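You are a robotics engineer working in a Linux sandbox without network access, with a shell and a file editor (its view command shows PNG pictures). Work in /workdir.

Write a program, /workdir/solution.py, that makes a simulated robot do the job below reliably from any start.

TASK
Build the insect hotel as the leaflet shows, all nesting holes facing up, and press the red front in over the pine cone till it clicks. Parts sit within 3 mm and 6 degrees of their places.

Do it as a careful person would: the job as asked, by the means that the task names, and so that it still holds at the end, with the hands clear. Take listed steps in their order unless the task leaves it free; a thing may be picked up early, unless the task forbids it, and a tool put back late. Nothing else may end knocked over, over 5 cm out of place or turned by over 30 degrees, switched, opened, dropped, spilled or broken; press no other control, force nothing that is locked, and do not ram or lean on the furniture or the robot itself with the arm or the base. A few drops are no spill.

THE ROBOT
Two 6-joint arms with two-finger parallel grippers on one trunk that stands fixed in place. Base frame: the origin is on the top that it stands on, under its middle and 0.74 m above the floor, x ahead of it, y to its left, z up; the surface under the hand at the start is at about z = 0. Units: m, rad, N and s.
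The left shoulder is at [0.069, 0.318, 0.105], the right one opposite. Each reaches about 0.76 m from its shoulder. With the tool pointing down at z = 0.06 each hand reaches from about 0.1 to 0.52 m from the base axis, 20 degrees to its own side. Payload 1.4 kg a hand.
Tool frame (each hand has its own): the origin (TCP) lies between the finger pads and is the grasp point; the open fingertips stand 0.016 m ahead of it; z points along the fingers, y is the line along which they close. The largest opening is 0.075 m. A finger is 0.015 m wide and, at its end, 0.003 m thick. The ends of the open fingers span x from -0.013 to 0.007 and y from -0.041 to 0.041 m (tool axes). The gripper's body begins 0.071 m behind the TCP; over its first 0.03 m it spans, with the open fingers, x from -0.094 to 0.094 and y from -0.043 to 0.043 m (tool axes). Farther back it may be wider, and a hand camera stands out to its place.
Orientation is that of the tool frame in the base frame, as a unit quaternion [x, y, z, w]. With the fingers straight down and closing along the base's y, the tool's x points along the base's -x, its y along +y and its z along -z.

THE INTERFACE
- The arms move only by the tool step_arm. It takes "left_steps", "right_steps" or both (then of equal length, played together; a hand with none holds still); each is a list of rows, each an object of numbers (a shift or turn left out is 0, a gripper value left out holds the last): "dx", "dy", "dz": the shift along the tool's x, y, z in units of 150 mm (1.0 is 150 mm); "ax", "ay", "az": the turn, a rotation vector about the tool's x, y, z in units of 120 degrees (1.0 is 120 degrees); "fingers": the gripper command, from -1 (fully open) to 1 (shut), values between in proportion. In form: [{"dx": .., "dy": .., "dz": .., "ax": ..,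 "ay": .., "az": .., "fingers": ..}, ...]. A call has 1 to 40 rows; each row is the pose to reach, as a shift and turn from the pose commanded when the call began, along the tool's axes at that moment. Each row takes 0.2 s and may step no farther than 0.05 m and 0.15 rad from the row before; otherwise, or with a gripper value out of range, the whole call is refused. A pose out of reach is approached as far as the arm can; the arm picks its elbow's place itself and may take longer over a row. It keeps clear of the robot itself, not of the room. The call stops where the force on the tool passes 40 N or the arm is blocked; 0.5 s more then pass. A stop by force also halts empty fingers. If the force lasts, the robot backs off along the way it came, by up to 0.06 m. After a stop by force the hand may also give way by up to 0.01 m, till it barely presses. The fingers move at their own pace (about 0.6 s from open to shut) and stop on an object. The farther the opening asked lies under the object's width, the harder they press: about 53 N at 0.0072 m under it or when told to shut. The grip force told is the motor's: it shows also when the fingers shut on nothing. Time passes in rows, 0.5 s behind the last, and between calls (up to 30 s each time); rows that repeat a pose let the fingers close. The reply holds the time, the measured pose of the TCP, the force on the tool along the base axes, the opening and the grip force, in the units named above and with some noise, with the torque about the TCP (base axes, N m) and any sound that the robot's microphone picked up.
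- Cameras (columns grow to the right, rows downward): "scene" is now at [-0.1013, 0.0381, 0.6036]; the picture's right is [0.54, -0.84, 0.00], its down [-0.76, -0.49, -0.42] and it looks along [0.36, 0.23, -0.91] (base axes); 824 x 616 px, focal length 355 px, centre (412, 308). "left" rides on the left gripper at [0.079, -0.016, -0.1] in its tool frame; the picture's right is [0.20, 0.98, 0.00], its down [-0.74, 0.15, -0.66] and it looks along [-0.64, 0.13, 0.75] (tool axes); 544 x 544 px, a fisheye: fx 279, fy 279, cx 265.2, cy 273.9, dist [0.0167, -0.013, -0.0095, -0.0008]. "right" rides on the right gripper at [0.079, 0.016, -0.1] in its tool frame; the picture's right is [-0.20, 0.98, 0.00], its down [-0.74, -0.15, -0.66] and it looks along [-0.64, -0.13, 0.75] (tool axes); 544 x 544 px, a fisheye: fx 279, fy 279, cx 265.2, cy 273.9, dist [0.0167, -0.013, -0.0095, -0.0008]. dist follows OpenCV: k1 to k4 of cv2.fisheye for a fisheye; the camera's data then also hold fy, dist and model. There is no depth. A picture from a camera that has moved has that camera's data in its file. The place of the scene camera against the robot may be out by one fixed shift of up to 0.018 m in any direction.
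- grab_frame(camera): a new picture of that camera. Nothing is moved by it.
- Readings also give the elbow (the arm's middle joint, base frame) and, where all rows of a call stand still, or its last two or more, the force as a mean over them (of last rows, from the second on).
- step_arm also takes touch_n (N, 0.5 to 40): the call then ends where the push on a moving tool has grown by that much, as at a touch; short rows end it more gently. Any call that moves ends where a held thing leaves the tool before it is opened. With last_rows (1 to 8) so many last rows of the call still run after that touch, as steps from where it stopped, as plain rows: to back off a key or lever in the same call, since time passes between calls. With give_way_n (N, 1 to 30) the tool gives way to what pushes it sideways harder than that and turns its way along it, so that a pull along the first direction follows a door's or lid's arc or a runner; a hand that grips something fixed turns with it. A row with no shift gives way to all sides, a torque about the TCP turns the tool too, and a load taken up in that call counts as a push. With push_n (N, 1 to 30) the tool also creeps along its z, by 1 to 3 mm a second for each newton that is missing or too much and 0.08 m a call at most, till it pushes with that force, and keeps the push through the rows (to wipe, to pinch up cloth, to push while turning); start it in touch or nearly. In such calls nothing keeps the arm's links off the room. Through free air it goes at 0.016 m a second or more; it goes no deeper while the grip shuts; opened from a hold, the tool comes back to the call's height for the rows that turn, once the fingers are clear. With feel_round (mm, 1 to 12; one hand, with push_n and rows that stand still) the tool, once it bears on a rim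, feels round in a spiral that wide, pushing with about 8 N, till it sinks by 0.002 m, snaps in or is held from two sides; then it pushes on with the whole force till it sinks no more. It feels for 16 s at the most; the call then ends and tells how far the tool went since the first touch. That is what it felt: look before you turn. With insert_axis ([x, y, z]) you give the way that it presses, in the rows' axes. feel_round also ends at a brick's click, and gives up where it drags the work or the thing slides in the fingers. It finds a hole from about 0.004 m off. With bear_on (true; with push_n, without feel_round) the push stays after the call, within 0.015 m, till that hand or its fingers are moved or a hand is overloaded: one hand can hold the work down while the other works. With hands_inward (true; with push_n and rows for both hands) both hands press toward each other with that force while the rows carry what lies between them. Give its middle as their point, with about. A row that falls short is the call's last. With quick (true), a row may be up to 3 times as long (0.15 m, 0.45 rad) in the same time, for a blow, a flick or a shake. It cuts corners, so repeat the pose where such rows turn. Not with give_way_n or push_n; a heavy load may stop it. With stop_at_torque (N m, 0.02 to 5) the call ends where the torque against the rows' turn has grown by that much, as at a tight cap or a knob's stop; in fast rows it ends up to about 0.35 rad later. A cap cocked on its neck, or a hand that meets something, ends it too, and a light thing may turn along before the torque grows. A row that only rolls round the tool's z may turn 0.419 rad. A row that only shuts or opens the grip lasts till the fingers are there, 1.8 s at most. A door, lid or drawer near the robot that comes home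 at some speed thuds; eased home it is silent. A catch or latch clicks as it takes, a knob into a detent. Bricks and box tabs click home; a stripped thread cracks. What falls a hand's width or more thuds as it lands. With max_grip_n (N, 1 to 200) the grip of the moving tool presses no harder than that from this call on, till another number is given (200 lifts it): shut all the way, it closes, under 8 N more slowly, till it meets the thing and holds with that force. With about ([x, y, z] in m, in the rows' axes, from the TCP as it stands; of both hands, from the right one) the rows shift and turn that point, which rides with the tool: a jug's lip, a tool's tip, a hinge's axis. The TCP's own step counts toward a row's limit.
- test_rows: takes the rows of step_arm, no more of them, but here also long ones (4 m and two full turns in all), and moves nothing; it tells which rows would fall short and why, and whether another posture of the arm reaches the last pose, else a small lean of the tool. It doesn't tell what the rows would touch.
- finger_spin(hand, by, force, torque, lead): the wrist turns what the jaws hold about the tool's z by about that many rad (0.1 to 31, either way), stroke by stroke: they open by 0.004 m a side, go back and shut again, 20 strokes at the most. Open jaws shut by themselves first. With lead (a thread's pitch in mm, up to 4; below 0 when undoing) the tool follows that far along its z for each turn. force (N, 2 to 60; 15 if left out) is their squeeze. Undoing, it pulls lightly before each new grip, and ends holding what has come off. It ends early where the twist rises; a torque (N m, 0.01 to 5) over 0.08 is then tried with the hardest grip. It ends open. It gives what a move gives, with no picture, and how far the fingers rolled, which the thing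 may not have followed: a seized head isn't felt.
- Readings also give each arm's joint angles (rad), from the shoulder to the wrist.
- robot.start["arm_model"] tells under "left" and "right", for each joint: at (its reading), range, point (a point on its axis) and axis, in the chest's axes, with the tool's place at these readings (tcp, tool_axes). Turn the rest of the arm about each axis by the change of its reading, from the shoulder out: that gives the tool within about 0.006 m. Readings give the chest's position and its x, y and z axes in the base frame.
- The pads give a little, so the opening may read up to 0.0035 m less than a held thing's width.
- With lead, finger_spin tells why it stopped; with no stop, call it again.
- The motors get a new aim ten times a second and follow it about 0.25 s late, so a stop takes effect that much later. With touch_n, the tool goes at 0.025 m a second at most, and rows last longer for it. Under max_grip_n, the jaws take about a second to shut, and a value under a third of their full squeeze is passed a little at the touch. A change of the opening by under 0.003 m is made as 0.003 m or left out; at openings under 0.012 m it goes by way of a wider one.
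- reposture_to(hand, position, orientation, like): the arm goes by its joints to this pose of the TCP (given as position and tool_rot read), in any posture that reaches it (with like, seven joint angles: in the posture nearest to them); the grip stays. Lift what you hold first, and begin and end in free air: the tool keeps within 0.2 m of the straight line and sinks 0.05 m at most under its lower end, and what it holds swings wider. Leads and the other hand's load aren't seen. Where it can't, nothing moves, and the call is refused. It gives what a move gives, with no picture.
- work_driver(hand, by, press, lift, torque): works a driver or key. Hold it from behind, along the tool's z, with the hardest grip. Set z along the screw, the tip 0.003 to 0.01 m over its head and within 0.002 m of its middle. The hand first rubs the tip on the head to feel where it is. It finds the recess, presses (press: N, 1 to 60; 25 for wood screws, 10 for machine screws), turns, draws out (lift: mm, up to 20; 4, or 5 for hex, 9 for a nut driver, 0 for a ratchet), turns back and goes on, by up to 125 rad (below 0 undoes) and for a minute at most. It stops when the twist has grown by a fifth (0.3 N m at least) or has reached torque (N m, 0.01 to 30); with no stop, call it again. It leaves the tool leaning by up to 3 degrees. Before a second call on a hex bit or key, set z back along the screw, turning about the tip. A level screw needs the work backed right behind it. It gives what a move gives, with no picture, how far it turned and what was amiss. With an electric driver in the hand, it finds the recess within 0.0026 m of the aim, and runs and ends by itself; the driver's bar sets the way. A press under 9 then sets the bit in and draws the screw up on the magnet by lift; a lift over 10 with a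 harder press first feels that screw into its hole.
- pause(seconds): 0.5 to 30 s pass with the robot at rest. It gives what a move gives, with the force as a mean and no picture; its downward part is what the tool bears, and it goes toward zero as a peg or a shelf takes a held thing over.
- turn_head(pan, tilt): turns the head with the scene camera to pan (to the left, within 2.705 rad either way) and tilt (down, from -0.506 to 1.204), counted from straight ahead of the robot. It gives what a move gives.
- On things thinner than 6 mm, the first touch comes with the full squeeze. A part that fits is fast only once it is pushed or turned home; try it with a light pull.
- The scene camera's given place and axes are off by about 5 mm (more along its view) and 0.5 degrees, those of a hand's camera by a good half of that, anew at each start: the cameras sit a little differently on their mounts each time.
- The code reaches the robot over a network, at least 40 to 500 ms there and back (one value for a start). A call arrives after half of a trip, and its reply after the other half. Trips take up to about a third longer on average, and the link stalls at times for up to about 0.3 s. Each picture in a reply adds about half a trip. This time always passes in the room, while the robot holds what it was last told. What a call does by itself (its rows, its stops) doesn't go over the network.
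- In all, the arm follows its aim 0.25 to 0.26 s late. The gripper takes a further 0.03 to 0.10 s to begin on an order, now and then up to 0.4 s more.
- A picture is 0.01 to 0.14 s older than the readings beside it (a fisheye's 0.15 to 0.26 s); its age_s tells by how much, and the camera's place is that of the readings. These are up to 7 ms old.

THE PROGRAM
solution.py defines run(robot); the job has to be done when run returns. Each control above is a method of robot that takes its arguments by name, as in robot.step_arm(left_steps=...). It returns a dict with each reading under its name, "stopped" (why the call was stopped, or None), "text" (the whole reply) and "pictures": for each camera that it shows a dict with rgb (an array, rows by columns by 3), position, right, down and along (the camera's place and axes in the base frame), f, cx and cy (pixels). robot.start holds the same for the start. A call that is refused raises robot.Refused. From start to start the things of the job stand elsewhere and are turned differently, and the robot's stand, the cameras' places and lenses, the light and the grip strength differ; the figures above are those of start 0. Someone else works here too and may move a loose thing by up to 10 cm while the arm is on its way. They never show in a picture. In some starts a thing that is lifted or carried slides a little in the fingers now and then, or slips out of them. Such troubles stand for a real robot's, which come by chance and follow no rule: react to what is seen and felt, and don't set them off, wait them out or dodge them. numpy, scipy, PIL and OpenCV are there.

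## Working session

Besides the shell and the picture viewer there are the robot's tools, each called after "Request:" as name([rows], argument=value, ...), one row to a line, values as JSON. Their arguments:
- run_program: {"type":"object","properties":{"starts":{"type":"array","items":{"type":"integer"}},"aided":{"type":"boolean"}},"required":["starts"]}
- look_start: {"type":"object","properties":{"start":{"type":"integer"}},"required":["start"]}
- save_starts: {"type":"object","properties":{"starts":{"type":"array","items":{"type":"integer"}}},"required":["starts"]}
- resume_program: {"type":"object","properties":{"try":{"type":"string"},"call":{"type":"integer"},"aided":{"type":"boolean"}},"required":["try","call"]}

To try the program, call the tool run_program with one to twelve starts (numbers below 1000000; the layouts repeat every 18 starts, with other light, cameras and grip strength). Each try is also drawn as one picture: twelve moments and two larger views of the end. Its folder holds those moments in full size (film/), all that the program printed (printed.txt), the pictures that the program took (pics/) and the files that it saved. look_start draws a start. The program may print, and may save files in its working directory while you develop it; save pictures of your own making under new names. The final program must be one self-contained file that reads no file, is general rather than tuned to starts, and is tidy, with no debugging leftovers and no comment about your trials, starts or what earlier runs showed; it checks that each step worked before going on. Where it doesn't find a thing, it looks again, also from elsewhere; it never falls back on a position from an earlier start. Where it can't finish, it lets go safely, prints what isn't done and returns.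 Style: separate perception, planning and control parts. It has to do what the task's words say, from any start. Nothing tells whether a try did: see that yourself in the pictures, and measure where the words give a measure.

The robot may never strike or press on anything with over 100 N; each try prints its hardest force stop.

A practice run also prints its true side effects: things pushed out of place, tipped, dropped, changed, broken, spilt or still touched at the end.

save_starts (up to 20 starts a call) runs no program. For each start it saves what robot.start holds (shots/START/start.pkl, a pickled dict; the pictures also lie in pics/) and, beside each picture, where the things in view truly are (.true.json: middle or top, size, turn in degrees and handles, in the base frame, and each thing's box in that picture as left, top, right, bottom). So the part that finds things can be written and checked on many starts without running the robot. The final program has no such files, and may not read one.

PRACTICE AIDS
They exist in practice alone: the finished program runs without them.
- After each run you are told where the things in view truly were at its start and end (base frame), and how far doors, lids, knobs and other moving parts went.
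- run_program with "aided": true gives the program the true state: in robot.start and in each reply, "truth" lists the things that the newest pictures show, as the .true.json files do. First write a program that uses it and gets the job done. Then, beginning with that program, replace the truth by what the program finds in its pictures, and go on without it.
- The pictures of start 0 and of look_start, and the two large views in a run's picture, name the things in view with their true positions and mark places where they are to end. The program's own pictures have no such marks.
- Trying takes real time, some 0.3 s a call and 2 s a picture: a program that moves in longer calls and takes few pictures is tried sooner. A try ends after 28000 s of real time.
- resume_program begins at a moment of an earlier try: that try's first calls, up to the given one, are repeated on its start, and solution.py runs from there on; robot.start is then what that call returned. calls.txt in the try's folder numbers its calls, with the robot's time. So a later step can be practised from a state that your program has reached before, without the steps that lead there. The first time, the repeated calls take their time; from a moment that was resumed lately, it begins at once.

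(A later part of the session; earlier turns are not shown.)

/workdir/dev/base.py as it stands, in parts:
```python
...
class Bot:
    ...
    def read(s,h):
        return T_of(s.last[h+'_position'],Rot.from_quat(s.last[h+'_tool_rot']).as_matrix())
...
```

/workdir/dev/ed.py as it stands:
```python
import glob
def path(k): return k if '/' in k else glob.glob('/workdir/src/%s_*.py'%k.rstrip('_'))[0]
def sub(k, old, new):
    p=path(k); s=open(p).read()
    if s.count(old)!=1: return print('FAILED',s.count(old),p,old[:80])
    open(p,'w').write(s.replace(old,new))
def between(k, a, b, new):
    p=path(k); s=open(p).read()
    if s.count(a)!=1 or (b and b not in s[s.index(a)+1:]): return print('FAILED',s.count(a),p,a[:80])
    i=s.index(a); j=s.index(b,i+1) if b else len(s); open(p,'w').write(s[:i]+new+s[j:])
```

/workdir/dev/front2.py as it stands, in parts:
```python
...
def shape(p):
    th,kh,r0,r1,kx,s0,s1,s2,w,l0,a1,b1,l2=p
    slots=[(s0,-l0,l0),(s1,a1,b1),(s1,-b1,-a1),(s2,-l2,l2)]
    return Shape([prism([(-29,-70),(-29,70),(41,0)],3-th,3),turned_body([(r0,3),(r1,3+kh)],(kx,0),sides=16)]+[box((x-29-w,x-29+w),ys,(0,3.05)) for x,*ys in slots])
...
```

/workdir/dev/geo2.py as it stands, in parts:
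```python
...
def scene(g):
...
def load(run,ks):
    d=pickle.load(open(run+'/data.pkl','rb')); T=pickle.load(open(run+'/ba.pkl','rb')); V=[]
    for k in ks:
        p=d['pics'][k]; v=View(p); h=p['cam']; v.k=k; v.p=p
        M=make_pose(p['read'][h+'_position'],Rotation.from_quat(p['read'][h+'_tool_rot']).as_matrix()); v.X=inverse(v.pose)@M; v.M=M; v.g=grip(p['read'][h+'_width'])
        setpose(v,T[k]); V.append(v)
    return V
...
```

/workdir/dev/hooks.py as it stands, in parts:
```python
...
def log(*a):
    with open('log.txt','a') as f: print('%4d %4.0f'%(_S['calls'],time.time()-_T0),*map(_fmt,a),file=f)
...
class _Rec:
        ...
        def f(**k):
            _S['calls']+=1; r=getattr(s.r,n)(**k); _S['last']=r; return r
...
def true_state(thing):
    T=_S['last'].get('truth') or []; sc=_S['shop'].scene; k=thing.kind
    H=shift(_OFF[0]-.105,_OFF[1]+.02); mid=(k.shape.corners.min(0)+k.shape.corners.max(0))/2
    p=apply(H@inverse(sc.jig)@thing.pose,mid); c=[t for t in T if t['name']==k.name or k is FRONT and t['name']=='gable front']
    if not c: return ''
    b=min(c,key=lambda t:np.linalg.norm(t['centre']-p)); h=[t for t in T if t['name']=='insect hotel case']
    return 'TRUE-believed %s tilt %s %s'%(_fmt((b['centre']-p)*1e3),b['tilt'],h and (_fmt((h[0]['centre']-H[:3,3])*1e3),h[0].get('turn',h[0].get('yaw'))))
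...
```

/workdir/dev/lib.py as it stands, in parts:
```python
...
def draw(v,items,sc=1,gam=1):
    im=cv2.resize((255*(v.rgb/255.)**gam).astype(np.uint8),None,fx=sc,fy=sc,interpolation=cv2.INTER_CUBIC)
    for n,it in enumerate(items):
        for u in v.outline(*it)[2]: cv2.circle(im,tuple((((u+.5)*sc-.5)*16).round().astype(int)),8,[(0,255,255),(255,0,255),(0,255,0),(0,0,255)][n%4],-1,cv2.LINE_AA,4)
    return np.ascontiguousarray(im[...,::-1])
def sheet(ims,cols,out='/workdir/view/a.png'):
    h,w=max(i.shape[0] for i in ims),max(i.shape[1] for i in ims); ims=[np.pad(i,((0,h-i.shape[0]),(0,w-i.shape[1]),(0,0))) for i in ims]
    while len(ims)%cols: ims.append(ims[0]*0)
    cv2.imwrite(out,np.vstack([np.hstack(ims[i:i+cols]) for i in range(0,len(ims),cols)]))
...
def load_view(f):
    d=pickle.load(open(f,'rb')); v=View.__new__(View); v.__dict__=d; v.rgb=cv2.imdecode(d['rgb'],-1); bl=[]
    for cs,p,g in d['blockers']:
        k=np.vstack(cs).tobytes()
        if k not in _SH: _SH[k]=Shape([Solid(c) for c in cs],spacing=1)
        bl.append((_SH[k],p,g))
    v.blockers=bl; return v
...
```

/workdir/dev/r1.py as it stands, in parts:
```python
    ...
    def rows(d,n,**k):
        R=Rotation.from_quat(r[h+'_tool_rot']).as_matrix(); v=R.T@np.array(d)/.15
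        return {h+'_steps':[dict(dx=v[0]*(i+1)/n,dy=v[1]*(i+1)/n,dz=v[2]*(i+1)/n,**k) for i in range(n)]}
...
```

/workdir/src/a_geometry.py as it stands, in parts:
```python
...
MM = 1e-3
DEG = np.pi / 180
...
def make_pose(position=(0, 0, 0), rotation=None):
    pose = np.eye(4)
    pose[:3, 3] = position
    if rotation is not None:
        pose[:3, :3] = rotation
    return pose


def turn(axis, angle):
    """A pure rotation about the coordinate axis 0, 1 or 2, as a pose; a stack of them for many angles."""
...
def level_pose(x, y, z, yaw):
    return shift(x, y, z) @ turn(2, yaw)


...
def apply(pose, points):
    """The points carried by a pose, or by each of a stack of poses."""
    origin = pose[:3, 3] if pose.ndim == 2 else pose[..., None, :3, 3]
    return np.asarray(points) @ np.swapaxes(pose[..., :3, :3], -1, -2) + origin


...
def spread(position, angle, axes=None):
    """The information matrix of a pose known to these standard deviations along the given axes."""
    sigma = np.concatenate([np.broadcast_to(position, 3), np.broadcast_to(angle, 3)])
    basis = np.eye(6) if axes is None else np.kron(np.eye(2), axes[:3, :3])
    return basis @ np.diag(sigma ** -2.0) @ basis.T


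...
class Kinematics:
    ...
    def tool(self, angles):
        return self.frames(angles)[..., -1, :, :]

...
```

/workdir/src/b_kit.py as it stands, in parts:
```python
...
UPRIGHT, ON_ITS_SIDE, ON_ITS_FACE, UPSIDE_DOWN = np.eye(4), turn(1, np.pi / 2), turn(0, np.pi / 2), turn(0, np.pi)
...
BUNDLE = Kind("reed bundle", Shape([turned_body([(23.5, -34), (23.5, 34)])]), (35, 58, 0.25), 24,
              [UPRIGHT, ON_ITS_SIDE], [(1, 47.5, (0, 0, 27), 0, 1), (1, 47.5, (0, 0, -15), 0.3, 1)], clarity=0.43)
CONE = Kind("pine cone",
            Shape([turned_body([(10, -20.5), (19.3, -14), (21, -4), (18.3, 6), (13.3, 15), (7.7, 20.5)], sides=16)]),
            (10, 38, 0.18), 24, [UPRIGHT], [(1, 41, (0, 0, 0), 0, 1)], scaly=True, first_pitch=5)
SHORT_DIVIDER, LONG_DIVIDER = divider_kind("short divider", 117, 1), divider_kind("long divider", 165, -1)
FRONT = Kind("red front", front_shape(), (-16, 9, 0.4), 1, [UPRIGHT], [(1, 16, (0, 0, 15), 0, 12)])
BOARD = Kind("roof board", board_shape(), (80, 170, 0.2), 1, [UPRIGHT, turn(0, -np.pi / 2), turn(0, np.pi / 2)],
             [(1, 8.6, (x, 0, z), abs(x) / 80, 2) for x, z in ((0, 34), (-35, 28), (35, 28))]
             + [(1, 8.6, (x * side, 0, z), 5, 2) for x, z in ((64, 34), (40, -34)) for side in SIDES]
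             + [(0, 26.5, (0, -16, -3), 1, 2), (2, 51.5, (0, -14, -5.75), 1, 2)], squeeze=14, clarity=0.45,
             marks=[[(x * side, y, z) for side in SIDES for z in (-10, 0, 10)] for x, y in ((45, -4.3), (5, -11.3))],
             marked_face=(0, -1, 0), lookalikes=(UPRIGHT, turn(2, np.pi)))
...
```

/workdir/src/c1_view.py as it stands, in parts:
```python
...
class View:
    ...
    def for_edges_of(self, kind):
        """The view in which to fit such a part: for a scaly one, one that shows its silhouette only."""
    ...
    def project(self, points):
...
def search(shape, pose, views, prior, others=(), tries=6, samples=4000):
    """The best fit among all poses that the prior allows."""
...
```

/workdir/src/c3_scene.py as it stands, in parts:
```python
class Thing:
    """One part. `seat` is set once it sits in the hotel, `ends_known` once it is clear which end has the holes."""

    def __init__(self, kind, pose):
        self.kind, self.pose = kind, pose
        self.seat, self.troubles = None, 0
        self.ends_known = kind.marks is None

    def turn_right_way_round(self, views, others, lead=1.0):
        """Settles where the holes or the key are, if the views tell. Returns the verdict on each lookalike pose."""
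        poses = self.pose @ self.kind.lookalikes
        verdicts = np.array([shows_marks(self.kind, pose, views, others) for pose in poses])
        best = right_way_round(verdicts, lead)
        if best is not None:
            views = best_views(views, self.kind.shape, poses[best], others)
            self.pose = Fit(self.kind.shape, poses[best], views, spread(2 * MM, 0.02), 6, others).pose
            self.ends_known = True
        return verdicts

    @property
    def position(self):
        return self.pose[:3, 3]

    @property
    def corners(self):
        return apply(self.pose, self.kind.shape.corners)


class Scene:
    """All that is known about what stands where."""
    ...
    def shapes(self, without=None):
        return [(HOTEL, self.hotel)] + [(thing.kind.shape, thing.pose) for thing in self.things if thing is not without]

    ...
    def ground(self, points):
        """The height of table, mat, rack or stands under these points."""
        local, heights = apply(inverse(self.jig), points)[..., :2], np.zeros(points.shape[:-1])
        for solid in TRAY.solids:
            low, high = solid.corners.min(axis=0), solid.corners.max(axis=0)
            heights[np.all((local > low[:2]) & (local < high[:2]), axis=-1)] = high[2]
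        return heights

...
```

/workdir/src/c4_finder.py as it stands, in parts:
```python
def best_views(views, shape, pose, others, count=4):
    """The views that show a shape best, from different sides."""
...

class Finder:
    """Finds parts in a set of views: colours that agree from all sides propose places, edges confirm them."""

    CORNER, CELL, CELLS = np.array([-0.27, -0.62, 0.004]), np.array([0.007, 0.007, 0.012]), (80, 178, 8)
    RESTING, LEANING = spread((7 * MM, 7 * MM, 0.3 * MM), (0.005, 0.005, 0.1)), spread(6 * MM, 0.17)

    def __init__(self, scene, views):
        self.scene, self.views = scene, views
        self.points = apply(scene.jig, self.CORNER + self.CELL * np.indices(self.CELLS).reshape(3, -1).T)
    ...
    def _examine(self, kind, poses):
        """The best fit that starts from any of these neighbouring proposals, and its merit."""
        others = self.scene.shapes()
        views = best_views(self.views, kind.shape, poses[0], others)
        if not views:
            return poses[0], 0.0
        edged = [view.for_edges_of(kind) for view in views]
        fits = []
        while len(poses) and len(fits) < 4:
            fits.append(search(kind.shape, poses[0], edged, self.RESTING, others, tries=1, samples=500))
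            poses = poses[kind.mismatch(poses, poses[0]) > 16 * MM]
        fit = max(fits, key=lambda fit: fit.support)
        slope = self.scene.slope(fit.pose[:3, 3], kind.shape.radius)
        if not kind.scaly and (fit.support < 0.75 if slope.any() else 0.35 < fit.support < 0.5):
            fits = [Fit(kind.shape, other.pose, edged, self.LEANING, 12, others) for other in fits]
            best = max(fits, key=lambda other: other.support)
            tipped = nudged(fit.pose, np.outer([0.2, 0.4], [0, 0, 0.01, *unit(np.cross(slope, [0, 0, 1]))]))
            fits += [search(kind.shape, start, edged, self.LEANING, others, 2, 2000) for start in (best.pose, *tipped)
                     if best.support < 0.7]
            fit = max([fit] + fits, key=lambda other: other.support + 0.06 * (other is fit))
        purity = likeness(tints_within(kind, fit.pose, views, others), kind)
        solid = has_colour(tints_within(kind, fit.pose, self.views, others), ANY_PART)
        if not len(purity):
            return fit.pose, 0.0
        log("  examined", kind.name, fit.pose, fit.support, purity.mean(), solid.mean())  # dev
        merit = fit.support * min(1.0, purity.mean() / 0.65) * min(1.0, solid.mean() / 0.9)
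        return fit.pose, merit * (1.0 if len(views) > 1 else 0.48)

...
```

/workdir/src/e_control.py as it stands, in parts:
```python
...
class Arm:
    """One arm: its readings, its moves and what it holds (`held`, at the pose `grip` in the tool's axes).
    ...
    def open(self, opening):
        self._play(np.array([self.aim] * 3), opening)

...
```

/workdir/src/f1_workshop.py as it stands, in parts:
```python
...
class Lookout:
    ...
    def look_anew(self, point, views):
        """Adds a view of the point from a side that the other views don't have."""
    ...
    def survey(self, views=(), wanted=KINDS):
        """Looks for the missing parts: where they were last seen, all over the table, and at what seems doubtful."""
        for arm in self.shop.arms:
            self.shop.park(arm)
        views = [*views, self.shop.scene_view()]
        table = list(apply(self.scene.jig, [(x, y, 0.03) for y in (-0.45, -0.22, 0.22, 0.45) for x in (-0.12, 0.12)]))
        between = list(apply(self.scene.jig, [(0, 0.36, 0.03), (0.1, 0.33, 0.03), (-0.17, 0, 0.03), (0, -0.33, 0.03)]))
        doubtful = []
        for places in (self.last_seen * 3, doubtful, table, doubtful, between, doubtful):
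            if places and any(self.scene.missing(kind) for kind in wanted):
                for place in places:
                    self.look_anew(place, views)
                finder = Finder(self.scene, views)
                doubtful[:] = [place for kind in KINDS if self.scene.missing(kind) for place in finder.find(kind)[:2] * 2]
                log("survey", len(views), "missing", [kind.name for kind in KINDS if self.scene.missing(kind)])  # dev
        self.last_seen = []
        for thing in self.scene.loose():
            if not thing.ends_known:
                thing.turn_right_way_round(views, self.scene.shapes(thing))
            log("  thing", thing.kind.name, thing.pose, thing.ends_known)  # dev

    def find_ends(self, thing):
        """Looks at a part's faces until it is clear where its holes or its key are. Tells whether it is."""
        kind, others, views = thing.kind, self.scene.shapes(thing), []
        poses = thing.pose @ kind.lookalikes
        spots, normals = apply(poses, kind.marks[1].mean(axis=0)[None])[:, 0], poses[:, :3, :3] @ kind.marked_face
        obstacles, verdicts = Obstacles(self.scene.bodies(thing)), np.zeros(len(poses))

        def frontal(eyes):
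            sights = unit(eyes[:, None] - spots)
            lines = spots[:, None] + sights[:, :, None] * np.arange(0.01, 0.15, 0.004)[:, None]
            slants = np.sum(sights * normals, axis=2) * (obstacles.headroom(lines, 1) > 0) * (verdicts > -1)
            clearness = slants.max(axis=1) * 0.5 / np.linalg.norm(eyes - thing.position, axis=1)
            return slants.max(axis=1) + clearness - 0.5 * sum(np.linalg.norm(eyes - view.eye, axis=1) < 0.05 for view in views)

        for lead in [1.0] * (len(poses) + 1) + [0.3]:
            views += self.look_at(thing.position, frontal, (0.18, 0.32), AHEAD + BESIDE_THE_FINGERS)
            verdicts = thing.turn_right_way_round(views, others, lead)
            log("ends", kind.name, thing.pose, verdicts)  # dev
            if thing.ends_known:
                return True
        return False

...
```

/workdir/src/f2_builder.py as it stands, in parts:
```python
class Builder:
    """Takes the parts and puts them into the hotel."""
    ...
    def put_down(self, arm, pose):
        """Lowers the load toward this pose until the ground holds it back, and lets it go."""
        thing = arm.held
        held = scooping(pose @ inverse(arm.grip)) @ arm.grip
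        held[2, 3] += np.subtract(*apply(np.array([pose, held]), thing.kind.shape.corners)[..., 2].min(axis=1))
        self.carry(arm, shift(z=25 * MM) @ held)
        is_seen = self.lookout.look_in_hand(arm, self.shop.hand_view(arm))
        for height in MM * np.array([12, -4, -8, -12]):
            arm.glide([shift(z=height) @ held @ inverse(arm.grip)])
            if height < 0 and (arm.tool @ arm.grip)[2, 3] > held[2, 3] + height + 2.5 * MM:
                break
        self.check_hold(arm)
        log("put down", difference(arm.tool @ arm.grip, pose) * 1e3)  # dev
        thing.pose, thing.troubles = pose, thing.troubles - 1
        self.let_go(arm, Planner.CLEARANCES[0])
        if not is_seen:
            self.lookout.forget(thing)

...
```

```bash
cd /workdir && cat > dev/cone6.py <<'E'
exec(open('/workdir/dev/lib.py').read())
ims=[]
for c in pickle.load(open('/workdir/dev/cones.pkl','rb')):
    sc=Scene(c['H']); fs=sorted(c['files'],key=lambda f:np.linalg.norm(pickle.load(open(f,'rb'))['pose'][:3,3]-c['p']))[:6]
    V=best_views([load_view(f) for f in fs],CONE.shape,make_pose(c['p']),sc.shapes(),3); E=[v.for_edges_of(CONE) for v in V]; R=[]
    for tilt,yaws in ((0,1),(73,8),(113,8)):
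        rest=turn(1,tilt*DEG); z=sc.ground(c['p'][None])[0]-apply(rest,CONE.shape.corners)[:,2].min()
        F=[search(CONE.shape,level_pose(*c['p'][:2],z,y*45*DEG)@rest,E,spread((.005,.005,.0003),(.005,.005,.3)),sc.shapes(),1,300) for y in range(yaws)]
        R.append(max(F,key=lambda f:f.support))
    print(c['d'][-11:],c['tilt'],len(V),'%.2f'%np.linalg.norm(V[0].eye-c['p']),[('%.2f'%f.support,round(np.degrees(np.arctan2(f.pose[1,2],f.pose[0,2])))) for f in R])
    if '015' in c['d']:
      for v in V+E[:1]:
        u=(v.project(c['p'])*2).astype(int); ims.append(np.pad(draw(v,[(CONE.shape,f.pose) for f in R[:2]],2,.7),((110,110),(110,110),(0,0)))[u[1]:u[1]+220,u[0]:u[0]+220])
sheet(ims,8)
E
python3 dev/cone6.py
```

```text
015_start27 0 2 0.17 [('0.60', 7), ('0.40', 170), ('0.43', 48)]
015_start27 12 3 0.20 [('0.45', -125), ('0.49', 98), ('0.47', 48)]
015_start35 0 3 0.16 [('0.46', -127), ('0.35', -53), ('0.36', 37)]
015_start35 0 2 0.16 [('0.46', -128), ('0.41', 148), ('0.40', -17)]
015_start35 73 1 0.19 [('0.33', -126), ('0.57', 45), ('0.60', -89)]
022_start37 0 3 0.19 [('0.54', 6), ('0.30', -60), ('0.41', 130)]
022_start38 0 3 0.17 [('0.60', 87), ('0.40', 150), ('0.42', -51)]
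022_start40 0 2 0.17 [('0.52', 125), ('0.37', 118), ('0.38', -56)]Traceback (most recent call last):
  File "/workdir/dev/cone6.py", line 10, in <module>
    print(c['d'][-11:],c['tilt'],len(V),'%.2f'%np.linalg.norm(V[0].eye-c['p']),[('%.2f'%f.support,round(np.degrees(np.arctan2(f.pose[1,2],f.pose[0,2])))) for f in R])
                                                              ~^^^
IndexError: list index out of range
```

View /workdir/view/a.png

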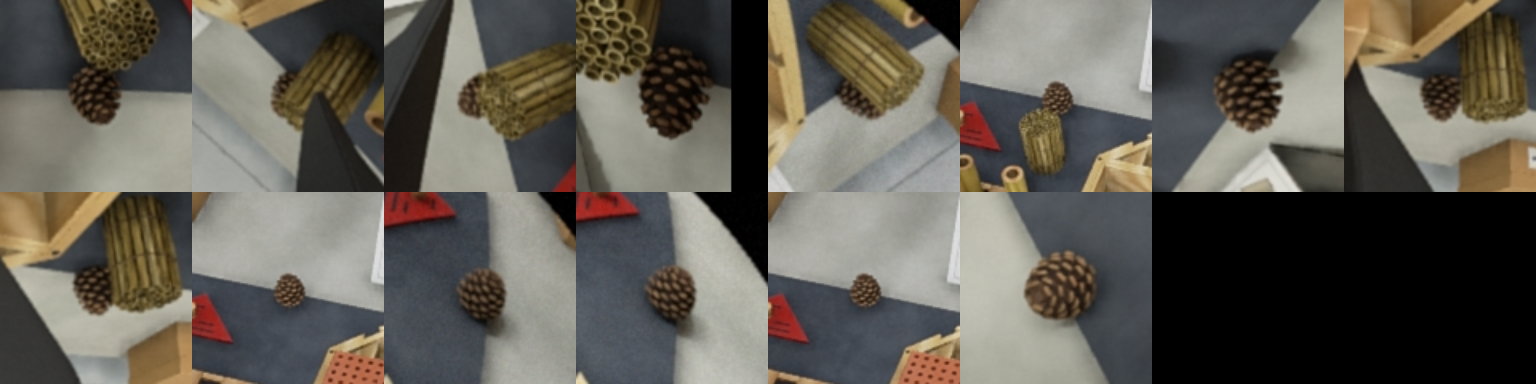

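```bash
cd /workdir && python3 - <<'E'
exec(open('/workdir/dev/ed.py').read())
sub('b','(10, 38, 0.18), 24, [UPRIGHT], [(1, 41, (0, 0, 0), 0, 1)], scaly=True, first_pitch=5)','(10, 38, 0.18), 24, [UPRIGHT, turn(1, 73 * DEG), turn(1, 113 * DEG)], [(1, 41, (0, 0, 0), 0, 1)],\n            scaly=True, first_pitch=5)')
sub('c4','''class Finder:''','''def fit_cone(scene, place, views, others):
    """The best fit of the pine cone near a place. It is nearly a ball, so every way of lying is tried."""
    edged, fits = [view.for_edges_of(CONE) for view in views], []
    for rest in CONE.rests:
        height = scene.ground(place[None])[0] - apply(rest, CONE.shape.corners)[:, 2].min()
        for yaw in np.arange(0, 1 if rest is UPRIGHT else 360, 45) * DEG:
            prior = spread((6 * MM, 6 * MM, 0.5 * MM), (0.005, 0.005, 0.3))
            fits.append(search(CONE.shape, level_pose(*place[:2], height, yaw) @ rest, edged, prior, others, 1, 400))
        if fits[0].support > 0.53:
            break
    return max(fits, key=lambda fit: fit.support + 0.04 * (fit is fits[0]))


class Finder:''')
sub('c4','''        fits = []
        while len(poses) and len(fits) < 4:''','''        fits = [fit_cone(self.scene, poses[0, :3, 3], views, others)] if kind is CONE else []
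        while len(poses) and len(fits) < 4 and kind is not CONE:''')
sub('c3','self.ends_known = kind.marks is None','self.ends_known = kind.marks is None and (kind is not CONE or pose[2, 2] > 0.9)')
sub('c3','once it is clear which end has the holes','once it is clear which way round it is')
sub('f1','''            if not thing.ends_known:
                thing.turn''','''            if thing.kind.marks and not thing.ends_known:
                thing.turn''')
sub('f1','''        """Looks at a part's faces until it is clear where its holes or its key are. Tells whether it is."""
        kind, others, views = thing.kind, self.scene.shapes(thing), []
''','''        """Looks at a part from several sides until it is clear where its holes, key or tip are. Tells whether it is."""
        kind, others, views = thing.kind, self.scene.shapes(thing), []
        if kind is CONE:
            for _ in range(4):
                self.look_anew(thing.position, views)
            thing.pose, thing.ends_known = fit_cone(self.scene, thing.position, views, others).pose if views else thing.pose, True
            log("ends", kind.name, thing.pose, true_state(thing))  # dev
            return True
''')
sub('f2','        if not is_seen:\n','        if not is_seen or thing.kind is CONE:\n')
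E
cat dev/x4.py | head -30; cat dev/build.sh; cat dev/mock.py | head -80
```

```text
PICK={_START:[15]}
_W={42:20,39:30,46:30,41:40,57:20}[_START]
_c=Planner._costs
def _costs(self,arm,poses,tools,openings,obstacles,seat=None):
    c=_c(self,arm,poses,tools,openings,obstacles,seat)
    if seat: c=c+20*np.abs(tools[:,0,1])+20*np.abs(np.arcsin(tools[:,0,2])-_W*DEG)
    return c
Planner._costs=_costs
SEATS[15].drop=.04
def _tr(arm,tag):
    v=_S['shop'].hand_view(arm); T=_S['last'].get('truth') or []; H=shift(_OFF[0]-.105,_OFF[1]+.02)
    t=[t for t in T if t['name']=='pine cone']; f=Fit(HOTEL,_S['shop'].scene.hotel,[v],spread(3*MM,.02),6)
    return '%s T %s tilt %s hotel %s v%d'%(tag,t and _fmt((t[0]['centre']-apply(H,SEATS[15].pose[:3,3]))*1e3),t and t[0]['tilt'],_fmt(difference(f.pose,_S['shop'].scene.jig)[:3]*1e3),v.n)
def lead_in(self,arm,seat,hotel,holding):
    home=hotel@seat.pose@holding; c=inverse(holding)[:3,3]
    def st(tag): log('EXP',(apply(arm.tool,c)-apply(home,c))*1e3,difference(arm.tool,home)[3:]*1e3,arm.reply[arm.hand+'_wrist_force'],arm.opening*1e3,_tr(arm,tag))
    log('EXP tool',home)
    arm.glide([shift(z=.055)@home],4*MM); arm.settle(shift(z=.055)@home,c); st(55)
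    for z in (30,24,20,16,12,8,4,0,-3):
        arm.glide([shift(z=z*MM)@home]); st(z)
        if arm.tool[2,3]-home[2,3]-z*MM>8*MM: break
    arm.open(arm.opening+5*MM); st('open')
    arm.shut(10); st('shut')
    arm.glide([shift(z=.02)@home]); st('up')
    arm.glide([shift(z=z*MM+3*MM)@home]); st('down')
    return True
Builder.lead_in=lead_in
def check_seat(self,arm,thing,seat):
    log('EXP',_tr(arm,'end')); V=[]
    for _ in range(3): self.lookout.look_anew(apply(thing.pose,[0,0,.02]),V)
#!/bin/bash
# build.sh [final]
cd /workdir
if [ "$1" = final ]; then cat src/*.py | grep -v '# dev$' > solution.py; else cat src/*.py dev/hooks.py $1 > solution.py; fi
python -c "compile(open('solution.py').read(),'solution.py','exec')"
"""mock.py START [extra.py]: runs the dev build against a kinematic stand-in with a crude renderer."""
import sys,os,pickle,glob,shutil
S=int(sys.argv[1]); EXTRA=[os.path.abspath(a) for a in sys.argv[2:]]
exec(open('/workdir/dev/lib.py').read())
COL={'bamboo tube':(170,150,70),'drilled block':(165,120,75),'nesting brick':(190,110,80),'reed bundle':(150,130,70),'pine cone':(80,55,35),'short divider':(200,170,120),'long divider':(200,170,120),'red front':(150,35,30),'roof board':(40,95,50)}
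WOOD=(200,170,115)
class Mock:
    class Refused(Exception): pass
    def __init__(s,n):
        shop=fake_shop(n); s.sc=shop.scene; s.start=shop.robot.start; s.K={a.hand:a.kinematics for a in shop.arms}; s.mount={a.hand:a.model.mount for a in shop.arms}
        s.T={a.hand:a.reading for a in shop.arms}; s.w={h:.075 for h in HANDS}; s.held={h:None for h in HANDS}; s.C=dict(s.T); s.rays={}; s.n=0; s.hook=None
    def reply(s,**k):
        r={'stopped':None,'text':''}
        for h in HANDS: r.update({h+'_position':s.T[h][:3,3].tolist(),h+'_tool_rot':Rotation.from_matrix(s.T[h][:3,:3]).as_quat().tolist(),h+'_width':s.w[h],h+'_wrist_force':[0,0,0],h+'_joint angles':[0]*7})
        return {**r,**k}
    def reposture_to(s,**k): return s.reply()
    def turn_head(s,**k): return s.reply()
    def pause(s,**k): return s.reply()
    def release(s,h):
        th=s.held[h][0]; s.held[h]=None; sc=s.sc; loc=inverse(sc.hotel)@th.pose
        if HOTEL_BULK.distance(np.append(loc[:2,3],.03))<.012: th.pose[2,3]=[x for x in SEATS if x.kind is th.kind][0].pose[2,3]; th.seat=1
        else: th.pose[2,3]+=sc.ground(th.position)-apply(th.pose,th.kind.shape.corners)[:,2].min()
    def step_arm(s,**k):
        s.n+=1; extra={}
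        for h in HANDS:
            rows=k.get(h+'_steps') or []; T0=s.C[h]; assert len(rows)<=40
            for r in rows:
                T=T0@nudged(np.eye(4),[r[a]*f for a,f in zip(('dx','dy','dz','ax','ay','az'),[.15]*3+[120*DEG]*3)]); d,a=gap(T,s.C[h])
                if d>.0501 or a>.1501: raise s.Refused('row too long %s %s'%(d,a))
                s.C[h]=T
                if s.held[h]:
                    K=s.K[h]; q=K.angles(T); T=K.tool(q-K.torques(q,(T@s.held[h][1])[:3,3],[0,0,s.held[h][0].kind.weight])/Arm.STIFFNESS)
                q=s.K[h].angles(T); T=s.K[h].tool(np.clip(s.K[h].angles(s.T[h]),q-Arm.FRICTION,q+Arm.FRICTION))
                if s.held[h]:
                    th=s.held[h][0]; P=T@s.held[h][1]
                    if th.kind is FRONT and P[2,3]<.066 and abs(th.pose[1,3]-s.sc.hotel[1,3])<.03:
                        T=s.T[h]
                        if P[2,3]<.04: extra['heard']='snap'
                    else: th.pose=P
                s.T[h]=T
                if 'fingers' in r:
                    w=(1-r['fingers'])*.0375
                    if s.held[h] and w>s.w[h]: s.release(h)
                    if not s.held[h]:
                        for th in s.sc.things:
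                            ys=np.arange(-s.w[h]/2,s.w[h]/2,.0002); ins=ys[th.kind.shape.distance(apply(inverse(th.pose)@T,np.array([[[-.001,y,z] for z in(.008,.014)] for y in ys]).reshape(-1,2,3))).min(1)<0]
                            if len(ins) and np.ptp(ins)>w: w=np.ptp(ins); s.held[h]=(th,shift(y=-ins.mean())@inverse(T)@th.pose)
                        s.w[h]=w
                pts=apply(T,np.vstack([BODY_PROBES]+[p+np.sign(p[:,1:2])*[0,s.w[h]/2-.01,0] for p in FINGER_PROBES]))
                for sh,p in s.sc.shapes(s.held[h] and s.held[h][0]):
                    if np.linalg.norm(p[:3,3]-T[:3,3])<.3 and not (s.held[h] and s.held[h][0].kind is FRONT):
                        dd=sh.distance(apply(inverse(p),pts)).min()
                        if dd<-.0015: G['log']('HIT',h,p,dd*1e3)
            if rows and s.hook: s.hook(s,h)
        return s.reply(**extra)
    def grab_frame(s,camera):
        pic=dict(s.start['pictures'][camera]); sc=s.sc
        if camera!='scene': P=s.T[camera]@s.mount[camera]; pic.update(position=P[:3,3],right=P[:3,0],down=P[:3,1],along=P[:3,2])
        v=View(pic); H,W=v.rgb.shape[:2]
        if camera not in s.rays:
            u=(np.dstack(np.meshgrid(np.arange(W),np.arange(H)))-v.centre)/v.focal
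            if v.fisheye is None: s.rays[camera]=np.dstack([u,np.ones((H,W))]).astype(np.float32)
            else:
                r=np.linalg.norm(u,axis=2).clip(1e-9); a=np.linspace(0,1.4,500); a=np.interp(r,a*np.polyval([*v.fisheye[::-1],1],a*a),a); s.rays[camera]=np.dstack([u*(np.sin(a)/r)[...,None],np.cos(a)]).astype(np.float32)
        R=s.rays[camera]; img=np.full((H,W,3),180,np.float32); Z=np.full((H,W),9,np.float32)
        items=[(x,sc.jig,(60,62,68) if i==0 else WOOD,()) for i,x in enumerate(TRAY.solids)]+[(x,sc.hotel,WOOD,()) for x in HOTEL.solids]
        items+=[(x,th.pose,WOOD if i==1 and th.kind in(BOARD,FRONT) else (30,8,8) if i>1 and th.kind is FRONT else COL[th.kind.name],th.kind.shape.holes) for th in sc.things for i,x in enumerate(th.kind.shape.solids)]
        items+=[(x,s.T[h],(35,35,38),()) for h in HANDS for x in finger_solids(s.w[h],FINGER_LOOKS)]
        for so,P,c,holes in items:
            cs=apply(P,so.corners); cs=(cs[:,None]+cs[::1+len(cs)//12]).reshape(-1,3)/2; px=v.project(cs); (x0,y0),(x1,y1)=(px.min(0)-8).clip(0).astype(int),(px.max(0)+8).clip(0).astype(int)
            r=R[y0:y1,x0:x1]
            if not r.size: continue
            M=inverse(P)@v.pose; st=(so.planes[:,:3]@M[:3,3]+so.planes[:,3]).astype(np.float32); sl=r@(so.planes[:,:3]@M[:3,:3]).T.astype(np.float32)
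            with np.errstate(all='ignore'): t=-st/sl
            te=np.where(sl<0,t,-1); f=te.argmax(2); te=te.max(2); hit=(te>0)&(te<np.where(sl>=0,t,9).min(2))&(te<Z[y0:y1,x0:x1])
            sh=(.62+.45*(so.planes[:,:3]@P[:3,:3].T@unit(np.array([-.4,.25,1]))))[f[hit]]; q=M[:3,3]+te[hit][:,None]*(r[hit]@M[:3,:3].T)
            for ho in holes: sh[(np.linalg.norm(q[:,:2]-ho[:2],axis=1)<ho[3])&(q[:,2]>ho[2]-2e-4)]=.15
            img[y0:y1,x0:x1][hit]=sh[:,None]*c; Z[y0:y1,x0:x1][hit]=te[hit]
        pic['rgb']=(cv2.GaussianBlur(img,(0,0),.7)+np.random.normal(0,2,img.shape)).clip(0,255).astype(np.uint8)
        return s.reply(pictures={camera:pic})
```

```bash
cd /workdir && cat > dev/x5.py <<'E'
PICK={_START:[0,1,15,16] if _START%2 else [15,17,18]}
_B={CONE:2,BOARD:3,SHORT_DIVIDER:1,LONG_DIVIDER:1,FRONT:1,BUNDLE:1}
_R=np.random.default_rng(_START)
_swing,_play=Arm.swing,Arm._play
def swing(self,postures,opening=None):
    if not self.held or not _B.get(self.held.kind) or _S.get('skip',0)>0 and _S.get('kind') is self.held.kind:
        if self.held: _S['skip']=_S.get('skip',0)-1
        return _swing(self,postures,opening)
    _B[self.held.kind]-=1; _S['skip']=1; _S['kind']=self.held.kind
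    def play(rows,opening=None):
        k=_R.integers(3,max(4,int(len(rows)*.7))); _play(self,rows[:k]); _play(self,rows[k:k+3],min(self.opening+.025,.075)); _play(self,rows[[k+2]*4],0.0)
        log('DROPPED',self.held.kind.name,self.tool@self.grip); return False
    self._play=play; _swing(self,postures); del self._play
    return False
Arm.swing=swing
_build=Builder.build
def build(self):
    while True:
        try: return _build(self)
        except Mishap as m:
            log('GIVEN UP',m); PICK[_START].pop(0)
Builder.build=build
E
(timeout 560 python3 dev/mock.py 2 dev/x5.py 2>&1 | tail -8) & (timeout 560 python3 dev/mock.py 3 dev/x5.py 2>&1 | tail -8); wait; grep -h "DROP\|LEG\|MISH\|GIVEN\|HIT\|Error" /tmp/mock/m_start[23]/log.txt | cut -c1-120 | head -50
```

```text
mock 3 calls 255 cpu 71 bad [(2, 108), (3, 85), (4, 90), (5, 67), (6, 79), (7, 100), (8, 83), (9, 103), (10, 116), (11, 350), (12, 208), (13, 134), (14, 157), (15, 3), (17, 346), (18, 235)] mishaps 6 hits 0
mock 2 calls 294 cpu 86 bad [(0, 196), (1, 248), (2, 108), (3, 117), (4, 156), (5, 162), (6, 139), (7, 132), (8, 107), (9, 105), (10, 109), (11, 475), (12, 176), (13, 237), (14, 239), (15, 6), (16, 357)] mishaps 5 hits 10
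  62   29 LEG pine cone left <455.1 194.4 32.3 yaw-8.1 lean-0.0,-0.1> grasp <454.6 198.6 39.1 yaw96.9 lean2.9,-24.7 DOWN
  75   30 DROPPED pine cone <412.6 95.5 136.8 yaw43.3 lean1.8,-3.3>
  75   30 MISHAP the left arm was stopped on its way
  84   36 LEG pine cone left <422.0 126.2 33.4 yaw10.0 lean-0.0,-0.0> grasp <420.3 126.3 41.3 yaw175.0 lean5.0,-0.4 DOWN
 111   40 LEG pine cone left <408.9 509.5 20.6 yaw-4.8 lean-0.0,-0.1> grasp <408.5 505.2 27.4 yaw-94.8 lean2.0,25.0 DOWN
 122   41 DROPPED pine cone <416.3 500.4 163.3 yaw-7.2 lean-15.5,-7.4>
 122   41 MISHAP the left arm was stopped on its way
 130   45 LEG pine cone left <411.3 509.1 21.2 yaw-3.5 lean-0.0,0.0> grasp <413.2 505.3 28.0 yaw-63.5 lean-10.8,22.2 DOW
 145   46 HIT left <295.0 20.0 0.0 yaw0.0 lean0.0,0.0> -2.38
 145   46 HIT left <295.0 20.0 0.0 yaw0.0 lean0.0,0.0> -2.39
 145   46 HIT left <295.0 20.0 0.0 yaw0.0 lean0.0,0.0> -2.39
 146   46 HIT left <295.0 20.0 0.0 yaw0.0 lean0.0,0.0> -1.62
 150   54 LEG roof board right <399.3 -334.6 51.0 yaw0.1 lean-0.0,-0.0> grasp <396.9 -334.6 92.7 yaw-179.9 lean10.0,0.1 
 161   55 DROPPED roof board <394.7 -330.2 174.2 yaw-0.8 lean-17.4,1.4>
 161   55 MISHAP the right arm was stopped on its way
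 171   62 LEG roof board right <393.5 -334.9 71.0 yaw0.5 lean-16.8,1.8> grasp <380.4 -333.6 110.9 yaw-179.5 lean16.8,-1.
 189   63 HIT right <125.0 45.0 39.7 yaw-30.0 lean0.2,-0.1> -3.15
 189   63 HIT right <125.0 45.0 39.7 yaw-30.0 lean0.2,-0.1> -3.21
 189   63 HIT right <125.0 45.0 39.7 yaw-30.0 lean0.2,-0.1> -3.21
 191   63 LEG roof board left <124.0 45.0 39.5 yaw-30.0 lean0.0,0.0> grasp <120.8 46.9 80.7 yaw150.0 lean17.2,-9.8 DOWN>
 203   64 DROPPED roof board <131.0 44.7 173.9 yaw-30.3 lean0.2,-0.4>
 203   64 MISHAP the left arm was stopped on its way
 212   67 LEG roof board left <124.5 45.1 39.6 yaw-29.9 lean0.2,0.0> grasp <121.5 46.9 80.8 yaw150.1 lean17.0,-9.8 DOWN>
 230   72 LEG roof board right <399.4 -270.2 50.8 yaw-0.0 lean-0.1,0.2> grasp <396.9 -270.0 92.5 yaw-180.0 lean10.1,-0.2
 242   73 DROPPED roof board <354.0 -378.0 151.8 yaw24.0 lean-3.9,3.8>
 242   73 MISHAP the right arm was stopped on its way
 256   82 LEG roof board right <370.5 -346.5 53.6 yaw16.2 lean-2.3,2.6> grasp <367.9 -345.0 95.5 yaw-163.8 lean2.3,-2.6 
 271   83 HIT right <259.9 -465.1 39.7 yaw59.9 lean0.1,0.1> -3.1
 271   83 HIT right <259.9 -465.1 39.7 yaw59.9 lean0.1,0.1> -3.1
 271   83 HIT right <259.9 -465.1 39.7 yaw59.9 lean0.1,0.1> -3.1
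 273   83 LEG roof board right <259.2 -464.9 39.5 yaw60.0 lean0.0,0.0> grasp <261.0 -461.8 80.7 yaw60.0 lean-9.8,-17.2 D
  62   32 LEG short divider right <399.7 -144.6 37.5 yaw179.9 lean-0.1,-0.3> grasp <377.3 -144.7 55.2 yaw179.9 lean10.1,
  74   33 DROPPED short divider <356.5 -46.1 150.1 yaw-175.0 lean-9.6,-5.2>
  74   33 MISHAP the right arm was stopped on its way
  82   43 LEG short divider right <349.2 -86.6 70.5 yaw-85.0 lean86.9,3.1 LYING> grasp <349.0 -82.8 97.6 yaw-86.9 lean-1
  85   44 MISHAP a part isn't where it was
  94   47 LEG short divider right <374.6 -81.8 49.4 yaw3.0 lean-9.8,-9.4> grasp <388.8 -83.8 69.8 yaw-178.7 lean19.8,9.8
 115   50 LEG long divider right <400.5 -204.9 37.8 yaw0.0 lean-0.1,-0.2> grasp <343.0 -205.0 55.3 yaw180.0 lean10.1,0.2
 126   51 DROPPED long divider <400.2 -198.7 112.0 yaw2.4 lean-0.2,-0.1>
 126   51 MISHAP the right arm was stopped on its way
 136   55 LEG long divider right <399.7 -203.5 38.6 yaw0.0 lean0.3,-0.3> grasp <342.4 -203.7 56.6 yaw180.0 lean9.7,0.3 D
 155   56 LEG pine cone left <467.4 187.5 32.6 yaw-5.5 lean-0.0,-0.1> grasp <467.8 191.8 39.4 yaw84.5 lean-2.3,-24.8 DOW
 167   57 DROPPED pine cone <469.6 186.2 165.9 yaw-4.8 lean-11.3,2.0>
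 167   57 MISHAP the left arm was stopped on its way
 177   60 LEG pine cone left <471.0 188.3 33.0 yaw-7.0 lean-0.1,0.0> grasp <471.5 192.6 39.8 yaw83.0 lean-2.8,-24.8 DOWN
 182   61 MISHAP a part isn't where it was
 192   63 LEG pine cone left <471.1 188.2 33.0 yaw10.2 lean-0.1,0.0> grasp <471.4 192.5 39.8 yaw85.1 lean-1.9,-24.9 DOWN
 210   65 LEG red front left <408.6 319.5 17.4 yaw-0.1 lean-0.3,-0.3> grasp <404.9 319.4 39.6 yaw179.8 lean20.3,0.2 DOWN
 221   66 DROPPED red front <409.2 319.1 150.6 yaw-0.1 lean-0.0,-0.3>
 221   66 MISHAP the left arm was stopped on its way
```

```bash
cd /workdir && dev/build.sh dev/x5.py && cp -r src bak/src_run024
```

```text
(no output)
```

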